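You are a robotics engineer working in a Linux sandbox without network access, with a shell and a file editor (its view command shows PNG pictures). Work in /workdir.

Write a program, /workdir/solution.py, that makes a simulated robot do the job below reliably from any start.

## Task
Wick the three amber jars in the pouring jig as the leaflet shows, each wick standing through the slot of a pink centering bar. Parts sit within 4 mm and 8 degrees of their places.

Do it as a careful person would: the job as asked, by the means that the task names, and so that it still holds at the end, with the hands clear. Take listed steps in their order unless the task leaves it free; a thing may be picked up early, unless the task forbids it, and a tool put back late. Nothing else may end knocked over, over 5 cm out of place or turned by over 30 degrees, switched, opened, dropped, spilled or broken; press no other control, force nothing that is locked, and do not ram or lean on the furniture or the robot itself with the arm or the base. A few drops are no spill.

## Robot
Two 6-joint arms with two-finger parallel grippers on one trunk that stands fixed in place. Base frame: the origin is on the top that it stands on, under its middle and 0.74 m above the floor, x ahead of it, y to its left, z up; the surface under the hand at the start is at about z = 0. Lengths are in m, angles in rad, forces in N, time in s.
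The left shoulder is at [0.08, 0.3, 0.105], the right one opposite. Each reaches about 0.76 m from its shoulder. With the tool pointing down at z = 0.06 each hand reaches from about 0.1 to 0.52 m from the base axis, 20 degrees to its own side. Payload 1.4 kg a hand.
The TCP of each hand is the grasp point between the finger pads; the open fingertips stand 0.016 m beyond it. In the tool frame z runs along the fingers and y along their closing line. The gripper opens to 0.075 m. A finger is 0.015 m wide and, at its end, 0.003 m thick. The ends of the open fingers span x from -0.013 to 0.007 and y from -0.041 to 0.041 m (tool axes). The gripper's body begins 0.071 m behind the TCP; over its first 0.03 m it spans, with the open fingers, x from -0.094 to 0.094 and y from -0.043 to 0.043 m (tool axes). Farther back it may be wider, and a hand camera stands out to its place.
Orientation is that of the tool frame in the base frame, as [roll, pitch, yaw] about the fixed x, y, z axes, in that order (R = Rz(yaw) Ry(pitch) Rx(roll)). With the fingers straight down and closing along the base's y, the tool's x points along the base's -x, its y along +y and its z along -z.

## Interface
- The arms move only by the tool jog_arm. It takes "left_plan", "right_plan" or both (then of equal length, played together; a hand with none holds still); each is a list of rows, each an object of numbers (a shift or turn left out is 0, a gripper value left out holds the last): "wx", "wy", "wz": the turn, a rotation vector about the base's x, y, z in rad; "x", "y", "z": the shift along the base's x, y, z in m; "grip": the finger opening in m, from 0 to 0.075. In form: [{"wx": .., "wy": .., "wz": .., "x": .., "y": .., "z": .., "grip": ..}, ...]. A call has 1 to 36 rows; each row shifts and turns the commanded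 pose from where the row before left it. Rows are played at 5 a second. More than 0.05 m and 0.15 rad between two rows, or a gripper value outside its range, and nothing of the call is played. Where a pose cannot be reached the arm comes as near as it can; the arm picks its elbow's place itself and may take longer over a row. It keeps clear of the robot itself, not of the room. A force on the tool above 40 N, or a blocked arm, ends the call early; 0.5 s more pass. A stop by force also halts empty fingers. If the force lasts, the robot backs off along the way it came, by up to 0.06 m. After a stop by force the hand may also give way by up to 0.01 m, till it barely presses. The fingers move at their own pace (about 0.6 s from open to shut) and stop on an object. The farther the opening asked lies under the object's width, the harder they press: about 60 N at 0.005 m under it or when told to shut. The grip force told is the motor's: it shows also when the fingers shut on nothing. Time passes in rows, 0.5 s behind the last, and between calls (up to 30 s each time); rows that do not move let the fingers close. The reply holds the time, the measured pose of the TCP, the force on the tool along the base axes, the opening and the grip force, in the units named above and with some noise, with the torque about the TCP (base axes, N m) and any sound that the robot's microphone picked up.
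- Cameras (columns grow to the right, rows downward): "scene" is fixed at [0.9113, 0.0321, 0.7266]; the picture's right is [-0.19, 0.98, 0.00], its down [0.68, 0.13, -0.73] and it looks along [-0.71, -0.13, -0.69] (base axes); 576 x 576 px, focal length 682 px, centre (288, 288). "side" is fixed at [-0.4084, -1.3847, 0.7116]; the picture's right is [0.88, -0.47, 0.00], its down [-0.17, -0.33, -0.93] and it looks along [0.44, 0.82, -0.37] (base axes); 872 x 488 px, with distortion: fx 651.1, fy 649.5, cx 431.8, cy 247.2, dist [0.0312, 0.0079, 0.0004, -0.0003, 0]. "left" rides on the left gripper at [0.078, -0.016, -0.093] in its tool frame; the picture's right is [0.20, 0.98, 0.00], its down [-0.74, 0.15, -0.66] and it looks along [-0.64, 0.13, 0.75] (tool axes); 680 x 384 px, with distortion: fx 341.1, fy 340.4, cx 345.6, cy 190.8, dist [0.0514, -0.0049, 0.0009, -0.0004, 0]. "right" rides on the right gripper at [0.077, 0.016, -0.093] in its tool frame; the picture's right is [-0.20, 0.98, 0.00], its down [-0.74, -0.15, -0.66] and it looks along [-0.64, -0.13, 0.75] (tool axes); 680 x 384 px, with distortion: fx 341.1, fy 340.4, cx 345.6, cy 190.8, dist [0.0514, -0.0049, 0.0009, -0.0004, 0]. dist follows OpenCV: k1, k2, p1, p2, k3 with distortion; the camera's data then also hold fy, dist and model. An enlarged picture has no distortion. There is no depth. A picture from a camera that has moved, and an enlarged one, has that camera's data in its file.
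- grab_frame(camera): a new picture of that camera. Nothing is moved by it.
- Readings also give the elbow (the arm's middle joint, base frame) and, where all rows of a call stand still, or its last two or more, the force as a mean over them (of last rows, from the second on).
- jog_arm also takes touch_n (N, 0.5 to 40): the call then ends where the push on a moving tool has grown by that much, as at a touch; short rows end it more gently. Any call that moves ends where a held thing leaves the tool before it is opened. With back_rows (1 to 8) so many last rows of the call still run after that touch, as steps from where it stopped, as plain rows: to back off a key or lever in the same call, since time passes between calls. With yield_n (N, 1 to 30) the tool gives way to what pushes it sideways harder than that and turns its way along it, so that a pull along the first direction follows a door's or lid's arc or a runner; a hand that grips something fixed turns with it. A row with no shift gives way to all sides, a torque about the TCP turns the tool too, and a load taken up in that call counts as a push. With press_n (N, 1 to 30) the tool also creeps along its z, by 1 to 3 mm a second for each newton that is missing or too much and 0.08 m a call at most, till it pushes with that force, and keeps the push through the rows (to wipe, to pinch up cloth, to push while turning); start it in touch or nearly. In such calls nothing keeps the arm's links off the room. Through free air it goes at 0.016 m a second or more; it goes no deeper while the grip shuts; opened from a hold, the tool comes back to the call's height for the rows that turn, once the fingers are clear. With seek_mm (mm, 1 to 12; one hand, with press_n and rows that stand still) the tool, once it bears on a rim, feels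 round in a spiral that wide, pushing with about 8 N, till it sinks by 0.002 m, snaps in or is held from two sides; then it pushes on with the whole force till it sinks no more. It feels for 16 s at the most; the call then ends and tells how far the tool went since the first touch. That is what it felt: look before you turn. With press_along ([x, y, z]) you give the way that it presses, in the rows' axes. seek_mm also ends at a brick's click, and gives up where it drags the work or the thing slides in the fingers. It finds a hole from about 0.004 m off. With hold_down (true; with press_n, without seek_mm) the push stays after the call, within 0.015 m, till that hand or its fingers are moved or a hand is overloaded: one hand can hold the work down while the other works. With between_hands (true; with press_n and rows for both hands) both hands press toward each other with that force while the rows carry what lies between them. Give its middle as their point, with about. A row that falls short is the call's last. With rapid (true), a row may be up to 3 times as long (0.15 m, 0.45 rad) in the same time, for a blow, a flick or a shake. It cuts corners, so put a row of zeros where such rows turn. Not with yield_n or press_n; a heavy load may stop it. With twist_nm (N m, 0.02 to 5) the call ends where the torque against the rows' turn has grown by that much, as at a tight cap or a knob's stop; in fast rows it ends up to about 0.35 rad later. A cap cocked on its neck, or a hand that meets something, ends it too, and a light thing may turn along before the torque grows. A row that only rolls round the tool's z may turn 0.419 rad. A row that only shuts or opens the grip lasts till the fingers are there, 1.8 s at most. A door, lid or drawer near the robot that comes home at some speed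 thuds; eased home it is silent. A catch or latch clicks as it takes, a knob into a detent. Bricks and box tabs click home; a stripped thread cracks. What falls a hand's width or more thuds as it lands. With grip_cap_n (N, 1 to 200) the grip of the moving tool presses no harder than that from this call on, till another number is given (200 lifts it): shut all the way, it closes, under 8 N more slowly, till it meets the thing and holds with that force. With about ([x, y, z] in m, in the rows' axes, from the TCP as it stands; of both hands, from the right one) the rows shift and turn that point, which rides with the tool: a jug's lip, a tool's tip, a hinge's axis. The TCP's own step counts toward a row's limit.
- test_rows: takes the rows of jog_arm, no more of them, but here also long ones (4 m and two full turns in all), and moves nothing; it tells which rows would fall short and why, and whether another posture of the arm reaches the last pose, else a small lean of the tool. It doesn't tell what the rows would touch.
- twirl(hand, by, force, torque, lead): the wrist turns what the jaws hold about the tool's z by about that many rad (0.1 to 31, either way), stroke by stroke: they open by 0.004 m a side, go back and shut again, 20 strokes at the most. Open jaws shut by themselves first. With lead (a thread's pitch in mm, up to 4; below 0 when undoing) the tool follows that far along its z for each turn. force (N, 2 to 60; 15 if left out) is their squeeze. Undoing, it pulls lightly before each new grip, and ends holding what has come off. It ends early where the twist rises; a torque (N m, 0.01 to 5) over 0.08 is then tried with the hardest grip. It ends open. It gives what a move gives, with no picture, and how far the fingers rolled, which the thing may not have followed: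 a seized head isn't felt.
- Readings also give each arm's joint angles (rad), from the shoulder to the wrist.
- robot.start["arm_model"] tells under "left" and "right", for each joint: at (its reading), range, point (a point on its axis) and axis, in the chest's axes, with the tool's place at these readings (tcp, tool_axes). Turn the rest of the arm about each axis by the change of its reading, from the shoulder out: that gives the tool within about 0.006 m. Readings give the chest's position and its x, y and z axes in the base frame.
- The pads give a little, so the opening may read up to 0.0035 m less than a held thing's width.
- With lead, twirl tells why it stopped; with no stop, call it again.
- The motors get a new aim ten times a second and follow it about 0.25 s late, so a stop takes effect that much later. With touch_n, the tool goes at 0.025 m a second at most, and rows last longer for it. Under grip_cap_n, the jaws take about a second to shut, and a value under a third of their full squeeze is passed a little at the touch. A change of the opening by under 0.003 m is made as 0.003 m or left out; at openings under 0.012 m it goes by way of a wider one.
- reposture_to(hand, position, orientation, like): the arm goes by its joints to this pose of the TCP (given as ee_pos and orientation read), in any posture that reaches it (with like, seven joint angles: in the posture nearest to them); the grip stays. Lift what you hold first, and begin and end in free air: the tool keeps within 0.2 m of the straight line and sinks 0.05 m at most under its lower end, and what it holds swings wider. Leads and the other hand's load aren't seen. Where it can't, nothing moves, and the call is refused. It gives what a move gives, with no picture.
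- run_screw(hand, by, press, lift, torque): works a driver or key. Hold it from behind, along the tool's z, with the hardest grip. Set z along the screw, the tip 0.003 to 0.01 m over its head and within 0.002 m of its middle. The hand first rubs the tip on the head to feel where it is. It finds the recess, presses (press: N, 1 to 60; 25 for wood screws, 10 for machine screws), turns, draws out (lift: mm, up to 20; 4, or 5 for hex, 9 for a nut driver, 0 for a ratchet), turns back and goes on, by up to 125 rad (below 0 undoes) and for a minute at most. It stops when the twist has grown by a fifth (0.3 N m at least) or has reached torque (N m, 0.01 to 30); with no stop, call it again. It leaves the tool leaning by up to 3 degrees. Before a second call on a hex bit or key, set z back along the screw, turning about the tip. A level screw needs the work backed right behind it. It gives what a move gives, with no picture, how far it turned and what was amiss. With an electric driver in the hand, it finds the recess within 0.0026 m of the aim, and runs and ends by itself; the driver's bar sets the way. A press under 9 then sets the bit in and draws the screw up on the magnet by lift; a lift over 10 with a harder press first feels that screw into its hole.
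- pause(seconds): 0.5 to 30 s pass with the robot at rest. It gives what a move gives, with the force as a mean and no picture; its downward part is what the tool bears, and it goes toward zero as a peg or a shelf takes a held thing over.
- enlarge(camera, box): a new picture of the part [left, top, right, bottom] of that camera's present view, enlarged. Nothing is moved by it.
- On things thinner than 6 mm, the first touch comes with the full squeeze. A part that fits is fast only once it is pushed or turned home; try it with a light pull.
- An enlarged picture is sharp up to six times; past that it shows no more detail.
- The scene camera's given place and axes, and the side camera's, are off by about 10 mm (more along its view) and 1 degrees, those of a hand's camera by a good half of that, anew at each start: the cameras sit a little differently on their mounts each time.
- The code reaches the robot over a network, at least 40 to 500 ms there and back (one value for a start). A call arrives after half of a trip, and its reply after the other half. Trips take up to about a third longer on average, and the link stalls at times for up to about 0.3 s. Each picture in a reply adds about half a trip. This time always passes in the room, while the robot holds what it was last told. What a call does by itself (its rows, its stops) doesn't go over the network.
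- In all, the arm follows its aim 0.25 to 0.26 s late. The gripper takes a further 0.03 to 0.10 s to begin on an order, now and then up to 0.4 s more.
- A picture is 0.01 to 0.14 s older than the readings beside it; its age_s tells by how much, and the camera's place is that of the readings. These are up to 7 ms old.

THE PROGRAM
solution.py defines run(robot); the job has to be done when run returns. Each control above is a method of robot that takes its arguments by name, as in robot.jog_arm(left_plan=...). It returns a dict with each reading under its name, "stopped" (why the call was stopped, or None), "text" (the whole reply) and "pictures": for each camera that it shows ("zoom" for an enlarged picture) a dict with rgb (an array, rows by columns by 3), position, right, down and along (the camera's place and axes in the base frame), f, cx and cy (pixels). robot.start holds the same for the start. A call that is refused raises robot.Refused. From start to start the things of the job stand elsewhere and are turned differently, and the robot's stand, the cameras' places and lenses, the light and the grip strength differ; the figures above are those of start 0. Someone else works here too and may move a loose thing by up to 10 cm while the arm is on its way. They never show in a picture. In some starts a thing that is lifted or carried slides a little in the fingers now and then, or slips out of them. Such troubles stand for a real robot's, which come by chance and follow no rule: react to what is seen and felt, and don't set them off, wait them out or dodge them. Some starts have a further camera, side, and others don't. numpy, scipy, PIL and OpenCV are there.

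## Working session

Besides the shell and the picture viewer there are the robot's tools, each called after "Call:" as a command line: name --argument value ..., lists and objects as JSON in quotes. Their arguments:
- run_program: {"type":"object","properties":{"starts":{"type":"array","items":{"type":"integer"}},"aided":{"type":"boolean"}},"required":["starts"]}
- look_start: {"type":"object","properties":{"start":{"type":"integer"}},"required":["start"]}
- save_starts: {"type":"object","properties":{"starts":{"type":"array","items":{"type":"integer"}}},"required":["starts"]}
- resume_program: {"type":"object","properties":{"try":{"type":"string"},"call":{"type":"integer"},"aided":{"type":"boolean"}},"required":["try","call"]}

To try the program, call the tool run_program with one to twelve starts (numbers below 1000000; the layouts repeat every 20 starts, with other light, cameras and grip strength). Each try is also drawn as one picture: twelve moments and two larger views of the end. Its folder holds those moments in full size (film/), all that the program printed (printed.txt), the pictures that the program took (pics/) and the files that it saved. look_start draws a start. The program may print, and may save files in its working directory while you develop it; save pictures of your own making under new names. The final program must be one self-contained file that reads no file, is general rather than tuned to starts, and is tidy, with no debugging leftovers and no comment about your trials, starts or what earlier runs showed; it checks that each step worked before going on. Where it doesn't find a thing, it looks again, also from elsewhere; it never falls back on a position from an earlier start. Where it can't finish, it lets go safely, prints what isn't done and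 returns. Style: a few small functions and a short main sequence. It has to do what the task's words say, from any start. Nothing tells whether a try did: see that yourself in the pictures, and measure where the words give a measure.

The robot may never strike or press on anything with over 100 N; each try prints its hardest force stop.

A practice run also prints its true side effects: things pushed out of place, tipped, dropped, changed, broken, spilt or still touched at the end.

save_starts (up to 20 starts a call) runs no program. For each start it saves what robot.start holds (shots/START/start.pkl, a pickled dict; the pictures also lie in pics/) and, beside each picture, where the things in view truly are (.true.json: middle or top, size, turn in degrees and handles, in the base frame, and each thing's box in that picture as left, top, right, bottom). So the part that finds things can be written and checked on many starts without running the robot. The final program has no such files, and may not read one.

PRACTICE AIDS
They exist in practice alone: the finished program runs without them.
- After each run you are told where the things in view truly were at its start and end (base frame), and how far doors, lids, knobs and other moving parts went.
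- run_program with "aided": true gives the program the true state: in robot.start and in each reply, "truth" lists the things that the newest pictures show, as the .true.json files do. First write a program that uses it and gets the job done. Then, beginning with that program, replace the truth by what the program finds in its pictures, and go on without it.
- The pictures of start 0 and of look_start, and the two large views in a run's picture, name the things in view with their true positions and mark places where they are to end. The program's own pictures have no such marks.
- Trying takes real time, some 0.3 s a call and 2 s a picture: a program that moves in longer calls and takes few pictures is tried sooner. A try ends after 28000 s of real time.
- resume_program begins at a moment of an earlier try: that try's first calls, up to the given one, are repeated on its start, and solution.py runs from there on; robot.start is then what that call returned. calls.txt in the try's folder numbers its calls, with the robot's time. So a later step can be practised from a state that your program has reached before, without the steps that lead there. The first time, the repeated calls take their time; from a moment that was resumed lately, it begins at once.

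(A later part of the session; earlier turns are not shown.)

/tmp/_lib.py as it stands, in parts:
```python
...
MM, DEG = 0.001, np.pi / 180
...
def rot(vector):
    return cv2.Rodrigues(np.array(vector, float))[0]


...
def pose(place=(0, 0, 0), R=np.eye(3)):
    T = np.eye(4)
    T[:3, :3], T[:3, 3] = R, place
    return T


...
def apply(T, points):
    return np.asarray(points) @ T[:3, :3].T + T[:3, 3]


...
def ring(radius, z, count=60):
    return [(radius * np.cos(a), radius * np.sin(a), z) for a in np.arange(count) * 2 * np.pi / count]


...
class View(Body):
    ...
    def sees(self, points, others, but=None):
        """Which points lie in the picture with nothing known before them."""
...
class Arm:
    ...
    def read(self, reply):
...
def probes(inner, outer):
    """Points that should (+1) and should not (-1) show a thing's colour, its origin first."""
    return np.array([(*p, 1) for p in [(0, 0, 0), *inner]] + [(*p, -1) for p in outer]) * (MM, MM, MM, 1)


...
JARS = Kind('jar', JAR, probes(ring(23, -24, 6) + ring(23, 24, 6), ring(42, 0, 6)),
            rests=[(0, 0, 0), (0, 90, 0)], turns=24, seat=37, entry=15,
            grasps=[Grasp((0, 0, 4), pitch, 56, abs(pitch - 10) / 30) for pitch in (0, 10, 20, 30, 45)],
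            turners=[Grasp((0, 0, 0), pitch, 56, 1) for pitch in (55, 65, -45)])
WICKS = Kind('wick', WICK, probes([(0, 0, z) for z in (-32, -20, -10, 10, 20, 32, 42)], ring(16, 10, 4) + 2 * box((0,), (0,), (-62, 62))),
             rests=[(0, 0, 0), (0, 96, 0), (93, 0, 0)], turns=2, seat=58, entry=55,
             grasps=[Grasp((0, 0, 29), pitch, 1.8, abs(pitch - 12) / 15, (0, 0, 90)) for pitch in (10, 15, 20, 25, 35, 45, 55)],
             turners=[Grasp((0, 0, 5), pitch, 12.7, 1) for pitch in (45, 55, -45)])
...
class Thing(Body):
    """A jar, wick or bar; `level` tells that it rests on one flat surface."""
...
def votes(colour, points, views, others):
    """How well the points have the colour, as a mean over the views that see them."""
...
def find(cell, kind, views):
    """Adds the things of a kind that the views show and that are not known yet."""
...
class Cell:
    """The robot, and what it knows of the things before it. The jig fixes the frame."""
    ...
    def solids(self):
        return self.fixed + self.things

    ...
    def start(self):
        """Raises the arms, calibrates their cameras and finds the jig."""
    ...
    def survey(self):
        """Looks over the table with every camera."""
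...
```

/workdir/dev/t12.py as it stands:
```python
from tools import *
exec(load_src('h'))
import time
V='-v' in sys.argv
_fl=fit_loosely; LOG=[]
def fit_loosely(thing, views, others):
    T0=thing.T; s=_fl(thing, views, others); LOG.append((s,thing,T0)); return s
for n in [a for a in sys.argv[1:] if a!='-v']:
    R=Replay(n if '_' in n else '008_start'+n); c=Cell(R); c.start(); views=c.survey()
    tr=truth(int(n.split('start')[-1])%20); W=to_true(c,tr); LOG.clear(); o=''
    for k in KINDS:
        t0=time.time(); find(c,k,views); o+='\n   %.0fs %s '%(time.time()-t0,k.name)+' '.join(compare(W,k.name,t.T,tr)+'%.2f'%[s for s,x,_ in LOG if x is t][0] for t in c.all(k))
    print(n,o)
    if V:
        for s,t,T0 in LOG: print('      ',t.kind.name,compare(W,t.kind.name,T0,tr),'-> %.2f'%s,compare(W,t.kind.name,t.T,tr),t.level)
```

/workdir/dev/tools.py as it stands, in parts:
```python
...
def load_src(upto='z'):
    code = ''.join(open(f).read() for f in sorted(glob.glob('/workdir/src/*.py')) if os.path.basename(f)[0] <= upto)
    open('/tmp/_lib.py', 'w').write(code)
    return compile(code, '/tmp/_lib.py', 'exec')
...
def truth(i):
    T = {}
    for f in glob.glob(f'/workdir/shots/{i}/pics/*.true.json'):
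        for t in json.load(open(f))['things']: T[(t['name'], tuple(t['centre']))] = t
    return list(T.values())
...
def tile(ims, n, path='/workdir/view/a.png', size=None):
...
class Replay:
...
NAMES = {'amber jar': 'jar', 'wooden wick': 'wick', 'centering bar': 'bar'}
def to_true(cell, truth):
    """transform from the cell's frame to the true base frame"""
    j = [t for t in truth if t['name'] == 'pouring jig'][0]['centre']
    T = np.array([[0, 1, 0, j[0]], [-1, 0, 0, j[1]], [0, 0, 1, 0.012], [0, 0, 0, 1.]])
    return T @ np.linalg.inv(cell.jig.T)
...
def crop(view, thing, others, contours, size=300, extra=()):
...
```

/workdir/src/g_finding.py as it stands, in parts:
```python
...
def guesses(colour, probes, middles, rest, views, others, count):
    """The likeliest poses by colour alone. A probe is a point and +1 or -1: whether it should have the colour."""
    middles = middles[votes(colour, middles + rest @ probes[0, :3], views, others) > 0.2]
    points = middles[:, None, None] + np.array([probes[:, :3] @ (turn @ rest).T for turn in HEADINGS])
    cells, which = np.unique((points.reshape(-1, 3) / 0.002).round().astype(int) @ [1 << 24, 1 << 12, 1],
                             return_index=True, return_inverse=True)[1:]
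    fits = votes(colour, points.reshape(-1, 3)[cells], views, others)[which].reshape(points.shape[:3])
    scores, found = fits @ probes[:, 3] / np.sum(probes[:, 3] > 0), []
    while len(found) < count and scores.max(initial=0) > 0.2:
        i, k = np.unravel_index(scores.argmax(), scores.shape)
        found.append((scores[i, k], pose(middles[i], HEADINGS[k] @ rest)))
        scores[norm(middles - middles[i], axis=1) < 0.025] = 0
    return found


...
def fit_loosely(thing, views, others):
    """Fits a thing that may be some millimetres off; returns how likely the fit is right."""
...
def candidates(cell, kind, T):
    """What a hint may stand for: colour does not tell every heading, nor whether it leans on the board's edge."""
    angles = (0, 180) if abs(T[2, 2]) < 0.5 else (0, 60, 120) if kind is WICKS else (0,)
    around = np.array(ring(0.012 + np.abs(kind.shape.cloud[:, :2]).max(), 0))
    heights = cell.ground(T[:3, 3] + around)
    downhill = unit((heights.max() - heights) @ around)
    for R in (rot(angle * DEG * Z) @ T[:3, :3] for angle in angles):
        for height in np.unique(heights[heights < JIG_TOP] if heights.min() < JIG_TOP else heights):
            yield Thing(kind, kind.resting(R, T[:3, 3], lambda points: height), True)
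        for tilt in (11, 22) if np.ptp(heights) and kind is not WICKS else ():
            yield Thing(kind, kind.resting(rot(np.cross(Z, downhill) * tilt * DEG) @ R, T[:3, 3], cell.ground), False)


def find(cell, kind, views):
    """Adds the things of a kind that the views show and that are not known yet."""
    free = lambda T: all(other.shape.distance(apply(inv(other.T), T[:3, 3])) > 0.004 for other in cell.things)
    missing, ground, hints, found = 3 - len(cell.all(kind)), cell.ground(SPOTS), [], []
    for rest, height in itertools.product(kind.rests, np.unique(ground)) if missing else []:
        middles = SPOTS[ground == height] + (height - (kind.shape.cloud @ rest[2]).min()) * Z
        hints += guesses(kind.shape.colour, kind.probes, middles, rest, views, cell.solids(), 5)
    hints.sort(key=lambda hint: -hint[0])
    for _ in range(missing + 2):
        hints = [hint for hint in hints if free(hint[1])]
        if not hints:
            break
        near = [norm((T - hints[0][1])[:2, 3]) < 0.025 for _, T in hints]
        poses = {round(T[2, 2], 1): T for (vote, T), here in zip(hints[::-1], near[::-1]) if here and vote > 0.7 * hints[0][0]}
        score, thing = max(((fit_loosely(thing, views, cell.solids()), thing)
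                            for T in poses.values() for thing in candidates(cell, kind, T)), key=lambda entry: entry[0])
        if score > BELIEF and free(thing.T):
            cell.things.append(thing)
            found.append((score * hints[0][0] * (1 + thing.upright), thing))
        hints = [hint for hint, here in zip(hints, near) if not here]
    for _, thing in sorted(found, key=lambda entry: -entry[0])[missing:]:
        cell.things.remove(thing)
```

```bash
cd /workdir/dev; export OMP_NUM_THREADS=1; (python3 t12.py -v 35 2>&1 | grep jar > /tmp/a.txt &) ; python3 t12.py -v 23 | grep -v jar; sleep 2; cat /tmp/a.txt; python3 - <<'E'
from tools import *
for n in (3,8,15):
    print(n,[(t['name'][-4:],t['centre'],t['tilt']) for t in truth(n) if t['name'] in NAMES or 'jig' in t['name']])
E
```

```text
23 
   9s wick (-0 1 -0 y-2 t0/0)0.68 FALSE [0.19 0.07 0.02]0.54 (-0 0 -0 y1 t0/0)0.76
   15s bar (0 -0 -0 y0 t1/0)0.69 (2 -2 -3 y0 t1/0)0.70 (-0 -0 0 y0 t1/0)0.57
       wick (2 -2 0 y87 t0/0) -> 0.45 (-2 -4 1 y-62 t0/0) True
       wick (2 -2 0 y-33 t0/0) -> 0.68 (-0 1 -0 y-2 t0/0) True
       wick (2 -2 0 y27 t0/0) -> 0.68 (-0 1 -0 y-1 t0/0) True
       wick FALSE [0.19 0.07 0.01] -> -0.14 FALSE [0.19 0.07 0.01] True
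       wick FALSE [0.19 0.07 0.02] -> 0.39 FALSE [0.19 0.07 0.02] True
       wick FALSE [0.19 0.07 0.01] -> 0.11 FALSE [0.19 0.07 0.01] True
       wick FALSE [0.19 0.07 0.02] -> 0.54 FALSE [0.19 0.07 0.02] True
       wick (2 -2 0 y46 t0/0) -> 0.76 (-0 0 -0 y1 t0/0) True
       wick (2 -2 0 y-74 t0/0) -> 0.76 (-0 0 -0 y0 t0/0) True
       wick (2 -2 0 y-14 t0/0) -> 0.76 (-0 0 -0 y0 t0/0) True
       wick FALSE [ 0.25 -0.03  0.04] -> 0.07 FALSE [ 0.25 -0.02  0.04] True
       wick FALSE [ 0.25 -0.03  0.04] -> 0.06 FALSE [ 0.25 -0.02  0.04] True
       wick FALSE [ 0.25 -0.1   0.04] -> 0.06 FALSE [ 0.25 -0.11  0.04] True
       wick FALSE [ 0.25 -0.1   0.04] -> 0.09 FALSE [ 0.25 -0.11  0.04] True
       bar (0 7 -0 y1 t0/0) -> 0.69 (0 -0 -0 y0 t1/0) True
       bar (0 7 12 y1 t0/0) -> 0.42 (-3 7 9 y1 t1/0) True
       bar (0 7 3 y1 t11/0) -> 0.61 (0 -0 -0 y0 t2/0) False
       bar (0 7 5 y2 t22/0) -> 0.61 (0 -0 -0 y0 t2/0) False
       bar (0 -3 4 y-11 t90/0) -> 0.29 (2 4 3 y0 t90/0) True
       bar (0 -3 16 y-11 t90/0) -> 0.05 (8 2 13 y8 t90/0) True
       bar (0 -3 12 y-11 t80/0) -> 0.24 (2 3 4 y0 t85/0) False
       bar (0 -3 10 y-9 t70/0) -> 0.21 (2 1 4 y0 t84/0) False
       bar (0 -3 4 y-11 t90/0) -> 0.20 (3 -4 3 y-8 t90/0) True
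       bar (0 -3 16 y-11 t90/0) -> 0.13 (-1 3 14 y-7 t90/0) True
       bar (0 -3 8 y-11 t100/0) -> 0.13 (3 -1 3 y-8 t104/0) False
       bar (0 -3 11 y-9 t110/0) -> 0.12 (3 -1 3 y-8 t105/0) False
       bar (0 -3 0 y1 t180/0) -> 0.30 (-0 -1 3 y-1 t179/0) True
       bar (0 -3 12 y1 t180/0) -> 0.27 (-2 4 10 y0 t179/0) True
       bar (0 -3 3 y1 t169/0) -> 0.28 (1 -1 3 y-0 t173/0) False
       bar (0 -3 6 y2 t158/0) -> 0.28 (1 -1 3 y-0 t173/0) False
       bar (1 3 -12 y-1 t0/0) -> 0.70 (2 -2 -3 y0 t1/0) True
       bar (1 3 0 y-1 t0/0) -> 0.63 (0 -1 -0 y-0 t1/0) True
       bar (1 3 2 y-1 t11/0) -> 0.60 (0 -1 -0 y-0 t2/0) False
       bar (1 3 4 y-1 t22/0) -> 0.60 (0 -1 -0 y-0 t2/0) False
       bar (1 -2 -8 y-1 t90/0) -> 0.19 (2 -7 -6 y8 t90/0) True
       bar (1 -2 4 y-1 t90/0) -> 0.21 (-2 1 4 y4 t89/0) True
       bar (1 -2 5 y-1 t79/0) -> 0.26 (0 -3 0 y1 t46/0) False
       bar (1 -2 6 y-1 t68/0) -> 0.27 (0 -2 0 y1 t45/0) False
       bar (1 -2 -8 y-1 t90/0) -> 0.28 (1 -5 -5 y0 t90/0) True
       bar (1 -2 4 y-1 t90/0) -> 0.23 (-1 -1 -1 y0 t91/0) True
       bar (1 -2 5 y-1 t101/0) -> 0.25 (-1 0 2 y-1 t121/0) False
       bar (1 -2 6 y-1 t112/0) -> 0.39 (-1 3 5 y1 t127/0) False
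       bar (1 3 -12 y-1 t180/0) -> 0.15 (7 -7 -6 y2 t178/0) True
       bar (1 3 0 y-1 t180/0) -> 0.29 (1 -2 3 y0 t180/0) True
       bar (1 3 2 y-1 t169/0) -> 0.25 (1 0 2 y2 t171/0) False
       bar (1 3 4 y-1 t158/0) -> 0.25 (1 0 2 y2 t170/0) False
       bar (-2 3 -12 y-9 t0/0) -> 0.48 (8 -2 -11 y0 t1/0) True
       bar (-2 3 0 y-9 t0/0) -> 0.57 (-0 -0 0 y0 t1/0) True
       bar (-2 3 4 y-9 t11/0) -> 0.54 (-0 -0 0 y0 t2/0) False
       bar (-2 3 7 y-10 t22/0) -> 0.54 (-0 -0 0 y0 t2/0) False
       bar (-2 3 -12 y-9 t180/0) -> 0.11 (12 3 -13 y0 t179/0) True
       bar (-2 3 0 y-9 t180/0) -> 0.28 (0 -0 3 y1 t180/0) True
       bar (-2 3 5 y-9 t169/0) -> 0.27 (0 -0 4 y1 t179/0) False
       bar (-2 3 9 y-10 t158/0) -> 0.27 (0 -0 4 y1 t179/0) False
       bar (3 -2 -8 y-9 t90/0) -> 0.18 (9 -3 -5 y0 t90/0) True
       bar (3 -2 4 y-9 t90/0) -> 0.26 (-3 -1 4 y3 t90/0) True
       bar (3 -2 7 y-9 t80/0) -> 0.32 (2 -1 1 y-0 t43/0) False
       bar (3 -2 9 y-10 t70/0) -> 0.35 (2 -1 1 y0 t43/0) False
       bar (3 -2 -8 y-9 t90/0) -> 0.28 (6 -3 -6 y1 t90/0) True
       bar (3 -2 4 y-9 t90/0) -> 0.28 (-5 -0 6 y0 t90/0) True
       bar (3 -2 8 y-9 t100/0) -> 0.26 (-1 -1 2 y-4 t117/0) False
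       bar (3 -2 11 y-10 t110/0) -> 0.21 (-2 -0 4 y-3 t132/0) False
       bar FALSE [ 0.13 -0.22  0.01] -> -0.02 FALSE [ 0.14 -0.2   0.01] True
       bar FALSE [ 0.13 -0.22  0.02] -> 0.08 FALSE [ 0.14 -0.2   0.02] True
       bar FALSE [ 0.13 -0.22  0.01] -> -0.03 FALSE [ 0.15 -0.2   0.  ] False
       bar FALSE [ 0.13 -0.22  0.02] -> -0.04 FALSE [ 0.15 -0.21  0.01] False
       bar FALSE [ 0.14 -0.21  0.01] -> 0.09 (-1 -11 -1 y1 t0/0) True
       bar FALSE [ 0.14 -0.21  0.02] -> 0.14 FALSE [ 0.14 -0.2   0.02] True
       bar FALSE [ 0.14 -0.21  0.01] -> -0.33 FALSE [ 0.15 -0.21 -0.  ] False
       bar FALSE [ 0.14 -0.21  0.01] -> -0.33 FALSE [ 0.15 -0.21 -0.01] False
       bar FALSE [ 0.15 -0.12  0.01] -> 0.08 FALSE [ 0.15 -0.13  0.01] True
       bar FALSE [ 0.15 -0.12  0.02] -> 0.08 FALSE [ 0.15 -0.12  0.02] True
       bar FALSE [ 0.15 -0.12  0.02] -> 0.02 FALSE [ 0.15 -0.13  0.02] False
       bar FALSE [ 0.15 -0.12  0.02] -> -0.20 FALSE [ 0.15 -0.13  0.01] False
       bar FALSE [ 0.15 -0.12  0.01] -> 0.07 FALSE [ 0.15 -0.13  0.01] True
       bar FALSE [ 0.15 -0.12  0.02] -> 0.05 FALSE [ 0.15 -0.12  0.02] True
       bar FALSE [ 0.15 -0.12  0.02] -> -0.00 FALSE [ 0.14 -0.12  0.02] False
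       bar FALSE [ 0.15 -0.12  0.02] -> -0.46 FALSE [ 0.14 -0.13  0.  ] False
   7s jar (0 2 -0 t1/0)0.49 (0 0 1 t0/0)0.47 (0 7 -6 t1/14)0.50
       jar FALSE [0.39 0.15 0.03] -> 0.13 FALSE [0.39 0.15 0.03] True
       jar (0 22 -2 t90/0) -> 0.25 (1 3 -1 t89/0) True
       jar (0 22 3 t101/0) -> 0.09 (-1 16 -8 t78/0) False
       jar (0 22 7 t112/0) -> 0.05 (-1 23 2 t115/0) False
       jar FALSE [0.39 0.15 0.03] -> 0.11 FALSE [0.39 0.16 0.03] True
       jar (0 22 -2 t90/0) -> 0.21 (1 5 -2 t91/0) True
       jar (0 22 3 t79/0) -> 0.13 (3 15 -7 t106/0) False
       jar (0 22 7 t68/0) -> 0.10 (-2 19 3 t67/0) False
       jar (0 2 -0 t0/0) -> 0.49 (0 2 -0 t1/0) True
       jar (1 -6 -2 t90/0) -> 0.15 (-0 -7 -3 t90/0) True
       jar (1 -6 -2 t90/0) -> 0.20 (5 -5 -5 t91/0) True
       jar (1 -1 -0 t0/0) -> 0.47 (0 0 1 t0/0) True
       jar (-4 10 -7 t90/14) -> 0.36 (-3 14 -6 t90/14) True
       jar (-4 10 -7 t90/14) -> 0.34 (-3 14 -7 t90/14) True
       jar (-4 10 -5 t0/14) -> 0.50 (0 7 -6 t1/14) True
       jar FALSE [ 0.41 -0.18  0.04] -> -0.28 FALSE [ 0.41 -0.19  0.04] True
       jar FALSE [ 0.41 -0.18  0.04] -> -0.29 FALSE [ 0.41 -0.19  0.04] True
       jar FALSE [0.36 0.22 0.03] -> -0.45 FALSE [0.35 0.22 0.03] True
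       jar FALSE [0.36 0.22 0.03] -> -0.45 FALSE [0.35 0.22 0.03] True
3 [(' jar', [0.135, 0.008, 0.03], 0), ('wick', [0.345, 0.015, 0.058], 0), (' bar', [0.266, -0.24, 0.02], 0), (' jar', [0.332, 0.092, 0.042], 0), ('wick', [0.345, -0.045, 0.058], 0), (' bar', [0.147, -0.169, 0.008], 0), (' jar', [0.428, -0.056, 0.042], 0), ('wick', [0.345, -0.105, 0.058], 0), (' bar', [0.409, -0.23, 0.02], 0), (' jig', [0.23, -0.02, 0.023], 0)]
8 [(' jar', [0.295, 0.144, 0.039], 28), ('wick', [0.345, -0.085, 0.058], 0), (' bar', [0.29, -0.367, 0.02], 0), (' jar', [0.384, 0.023, 0.042], 0), ('wick', [0.345, -0.145, 0.058], 0), (' bar', [0.137, -0.312, 0.012], 90), (' jar', [0.417, -0.215, 0.042], 0), ('wick', [0.345, -0.205, 0.058], 0), (' bar', [0.373, -0.359, 0.02], 0), (' jig', [0.23, -0.12, 0.023], 0)]
15 [(' jar', [0.319, 0.211, 0.035], 14), ('wick', [0.395, -0.035, 0.058], 0), (' bar', [0.182, -0.187, 0.008], 0), (' jar', [0.385, 0.13, 0.042], 0), ('wick', [0.395, -0.095, 0.058], 0), (' bar', [0.224, -0.283, 0.02], 0), (' jar', [0.405, -0.222, 0.042], 0), ('wick', [0.395, -0.155, 0.058], 0), (' bar', [0.464, -0.122, 0.02], 0), (' jig', [0.28, -0.07, 0.023], 0)]
```

```bash
cd /workdir/dev; export OMP_NUM_THREADS=1; cat > t15.py <<'E'
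from tools import *
exec(load_src('h'))
n=sys.argv[1]
R=Replay('008_start'+n); c=Cell(R); c.start(); views=c.survey()
tr=truth(int(n)%20); W=to_true(c,tr)
find(c,JARS,views)
ims=[]
for t in tr:
    if 'wick'==t['name'][-4:]:
        T=inv(W)@pose(t['centre'],rot(Z*t['yaw']*DEG)); th=Thing(WICKS,T,True)
        pts=apply(T,WICKS.probes[:8,:3])
        print(t['centre'],[ '%.2f/%.1f'%(votes('wick',pts,[v],c.solids()).mean()*1.3, v.sees(pts,c.solids()).mean()) for v in views], votes('wick',apply(T,WICKS.probes[:,:3]),views,c.solids()))
        ims+=[crop(v,th,c.solids(),lambda *a:[],170) for v in views]
tile(ims,9)
E
python3 t15.py 23
```

```text
[0.345, 0.015, 0.058] ['1.00/1.0', '1.00/1.0', '0.00/0.0', '0.63/0.6', '1.00/1.0', '1.00/1.0', '0.00/0.0', '1.00/1.0', '1.00/1.0'] [0.96 0.95 0.95 0.95 0.96 0.96 0.96 0.96 0.53 0.44 0.46 0.44 0.   0.36 0.   0.36]
[0.345, -0.045, 0.058] ['0.94/1.0', '1.00/1.0', '0.00/0.0', '1.00/1.0', '1.00/1.0', '1.00/1.0', '0.00/0.0', '1.00/1.0', '1.00/1.0'] [0.96 0.95 0.93 0.93 0.96 0.96 0.96 0.96 0.58 0.56 0.67 0.31 0.   0.27 0.   0.27]
[0.345, -0.105, 0.058] ['1.00/1.0', '1.00/1.0', '0.00/0.0', '1.00/1.0', '0.94/1.0', '1.00/1.0', '0.87/0.9', '1.00/1.0', '1.00/1.0'] [0.94 0.96 0.94 0.96 0.96 0.96 0.96 0.96 0.43 0.27 0.47 0.22 0.   0.14 0.   0.14]
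```

View /workdir/view/a.png

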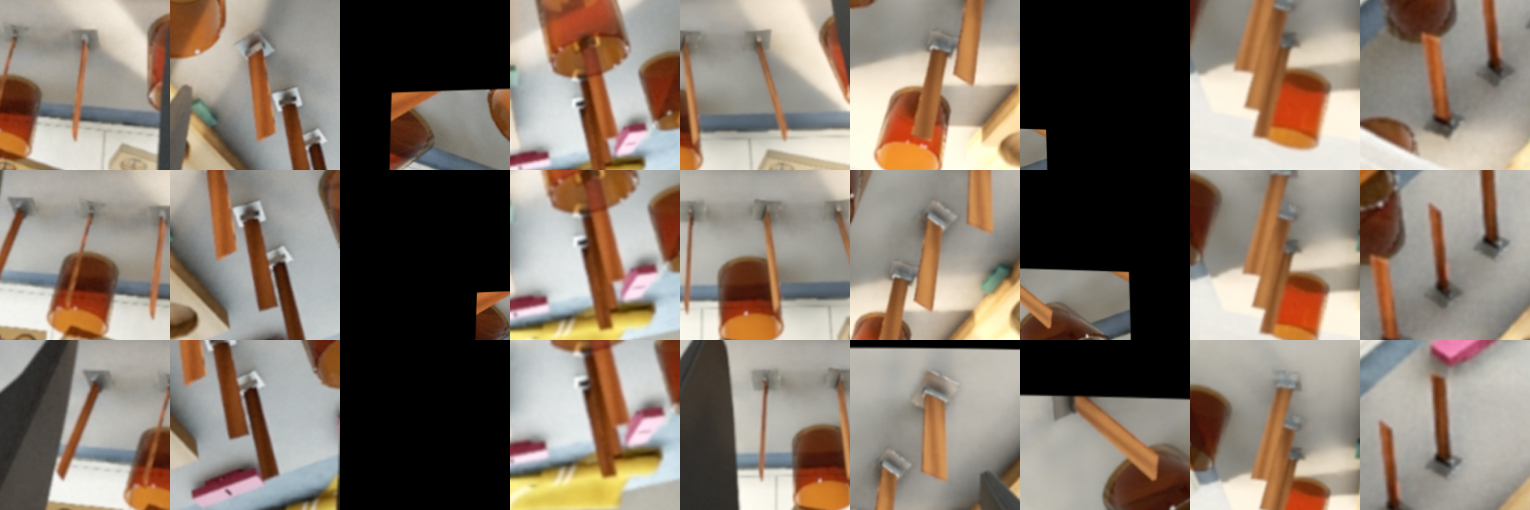

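```bash
cd /workdir; export OMP_NUM_THREADS=1; python3 - <<'E'
s=open('src/g_finding.py').read()
s=s.replace("scores, found = fits @ probes[:, 3] / np.sum(probes[:, 3] > 0), []","scores, found = fits ** (2 - probes[:, 3]) @ probes[:, 3] / np.sum(probes[:, 3] > 0), []")
s=s.replace("ring(0.012 + np.abs","ring(0.02 + np.abs")
s=s.replace('''        score, thing = max(((fit_loosely(thing, views, cell.solids()), thing)
                            for T in poses.values() for thing in candidates(cell, kind, T)), key=lambda entry: entry[0])
''','''        score, thing = identify(cell, kind, poses.values(), views, cell.solids())
''')
s=s.replace('''def find(cell, kind, views):''','''def identify(cell, kind, hints, views, others):
    """The thing that fits best near the hinted poses, after its score."""
    return max(((fit_loosely(thing, views, others), thing) for T in hints for thing in candidates(cell, kind, T)),
               key=lambda entry: entry[0])


def find(cell, kind, views):''')
s=s.replace("range(missing + 2)","range(missing + 3)")
s=s.replace('''        if not hints:
            break''','''        if not hints or sum(worth > 1.2 * hints[0][0] for worth, _ in found) >= missing:
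            break''')
s=s.replace("found.append((score * hints[0][0] * (1 + thing.upright), thing))","found.append((score * hints[0][0] * (3 if thing.upright else 2), thing))")
open('src/g_finding.py','w').write(s)
E
cd dev; (python3 t12.py 14 8 19 23 > /tmp/a.txt 2>&1 &) ; python3 t12.py 20 7 29 35; sleep 20; cat /tmp/a.txt
```

```text
20 
   8s jar (1 1 1 t1/0)0.48 (1 1 0 t1/0)0.64 (0 1 1 t1/0)0.70
   8s wick (0 0 -0 y-2 t0/0)0.82 (0 0 -0 y1 t0/0)0.81 (0 0 -1 y-0 t0/0)0.87
   12s bar (0 -0 0 y-0 t0/0)0.73 (0 -1 -1 y-0 t89/90)0.43 (0 -0 -0 y0 t1/0)0.78
7 
   9s jar (1 -0 1 t1/0)0.48 (1 -0 1 t0/0)0.45 (-0 0 1 t18/17)0.51
   7s wick (0 0 -0 y-4 t0/0)0.88 (0 0 -1 y-1 t0/0)0.79 (0 -0 0 y2 t0/0)0.63
   12s bar (0 -0 -0 y-0 t89/90)0.45 (0 -0 0 y0 t1/0)0.58 (-0 -0 -1 y-1 t18/19)0.61
29 
   7s jar (-0 -2 0 t1/0)0.51 (0 1 1 t1/0)0.50 (1 1 -0 t1/0)0.60
   7s wick (0 0 -0 y-0 t0/0)0.79 (0 0 -1 y-1 t0/0)0.85 (0 -0 -0 y-4 t0/0)0.55
   10s bar (0 -0 -0 y0 t0/0)0.69 (-0 -0 -0 y-0 t0/0)0.68 (7 -6 -10 y-1 t2/0)0.67
35 
   5s jar (0 2 -0 t1/0)0.48 (0 0 1 t0/0)0.47 (0 2 0 t14/14)0.64
   6s wick (0 0 -0 y-2 t0/0)0.76 (0 0 -0 y-2 t1/0)0.66 (0 0 -1 y-3 t0/0)0.71
   10s bar (0 -0 -0 y0 t1/0)0.73 (1 -0 -1 y-1 t0/0)0.43 (0 -0 -0 y0 t0/0)0.80
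14 
   9s jar (0 1 1 t1/0)0.39 (1 1 0 t17/16)0.38 (1 2 -0 t1/0)0.34
   7s wick (0 0 -0 y-1 t0/0)0.78 (1 -0 -1 y-3 t0/0)0.73 (0 -0 0 y3 t0/0)0.72
   11s bar (0 -0 -0 y-0 t0/0)0.71 (0 -1 -0 y-1 t1/0)0.69 (1 1 0 y1 t18/19)0.39
8 
   7s jar (0 -0 0 t1/0)0.41 (0 -0 0 t1/0)0.49 (1 3 -1 t29/28)0.65
   6s wick (0 -0 0 y0 t0/0)0.84 (0 0 -0 y-1 t0/0)0.78 (0 0 -0 y-3 t0/0)0.69
   16s bar (-0 -0 0 y-0 t2/0)0.60 (2 -2 -3 y0 t1/0)0.62 (0 -0 0 y-0 t90/90)0.40
19 
   8s jar (0 1 -0 t0/0)0.52 (1 -1 -1 t0/0)0.39 (1 3 -2 t25/23)0.47
   7s wick (-0 0 -0 y1 t0/0)0.68 (0 0 -0 y-1 t0/0)0.60 (-0 0 -0 y-1 t0/0)0.54
   11s bar (0 0 -0 y-0 t0/0)0.63 (0 -0 -0 y0 t0/0)0.61 (0 0 -1 y1 t1/0)0.47
23 
   9s jar (-0 -0 0 t0/0)0.54 (0 -0 -1 t1/0)0.55 (-0 -1 -1 t2/0)0.36
   8s wick (-0 1 -0 y-2 t0/0)0.68 (-0 0 -0 y0 t0/0)0.76 (0 0 -0 y1 t0/0)0.71
   13s bar (2 -2 -3 y0 t1/0)0.70 (0 -0 -0 y0 t1/0)0.64 (-0 -0 0 y0 t1/0)0.57
```

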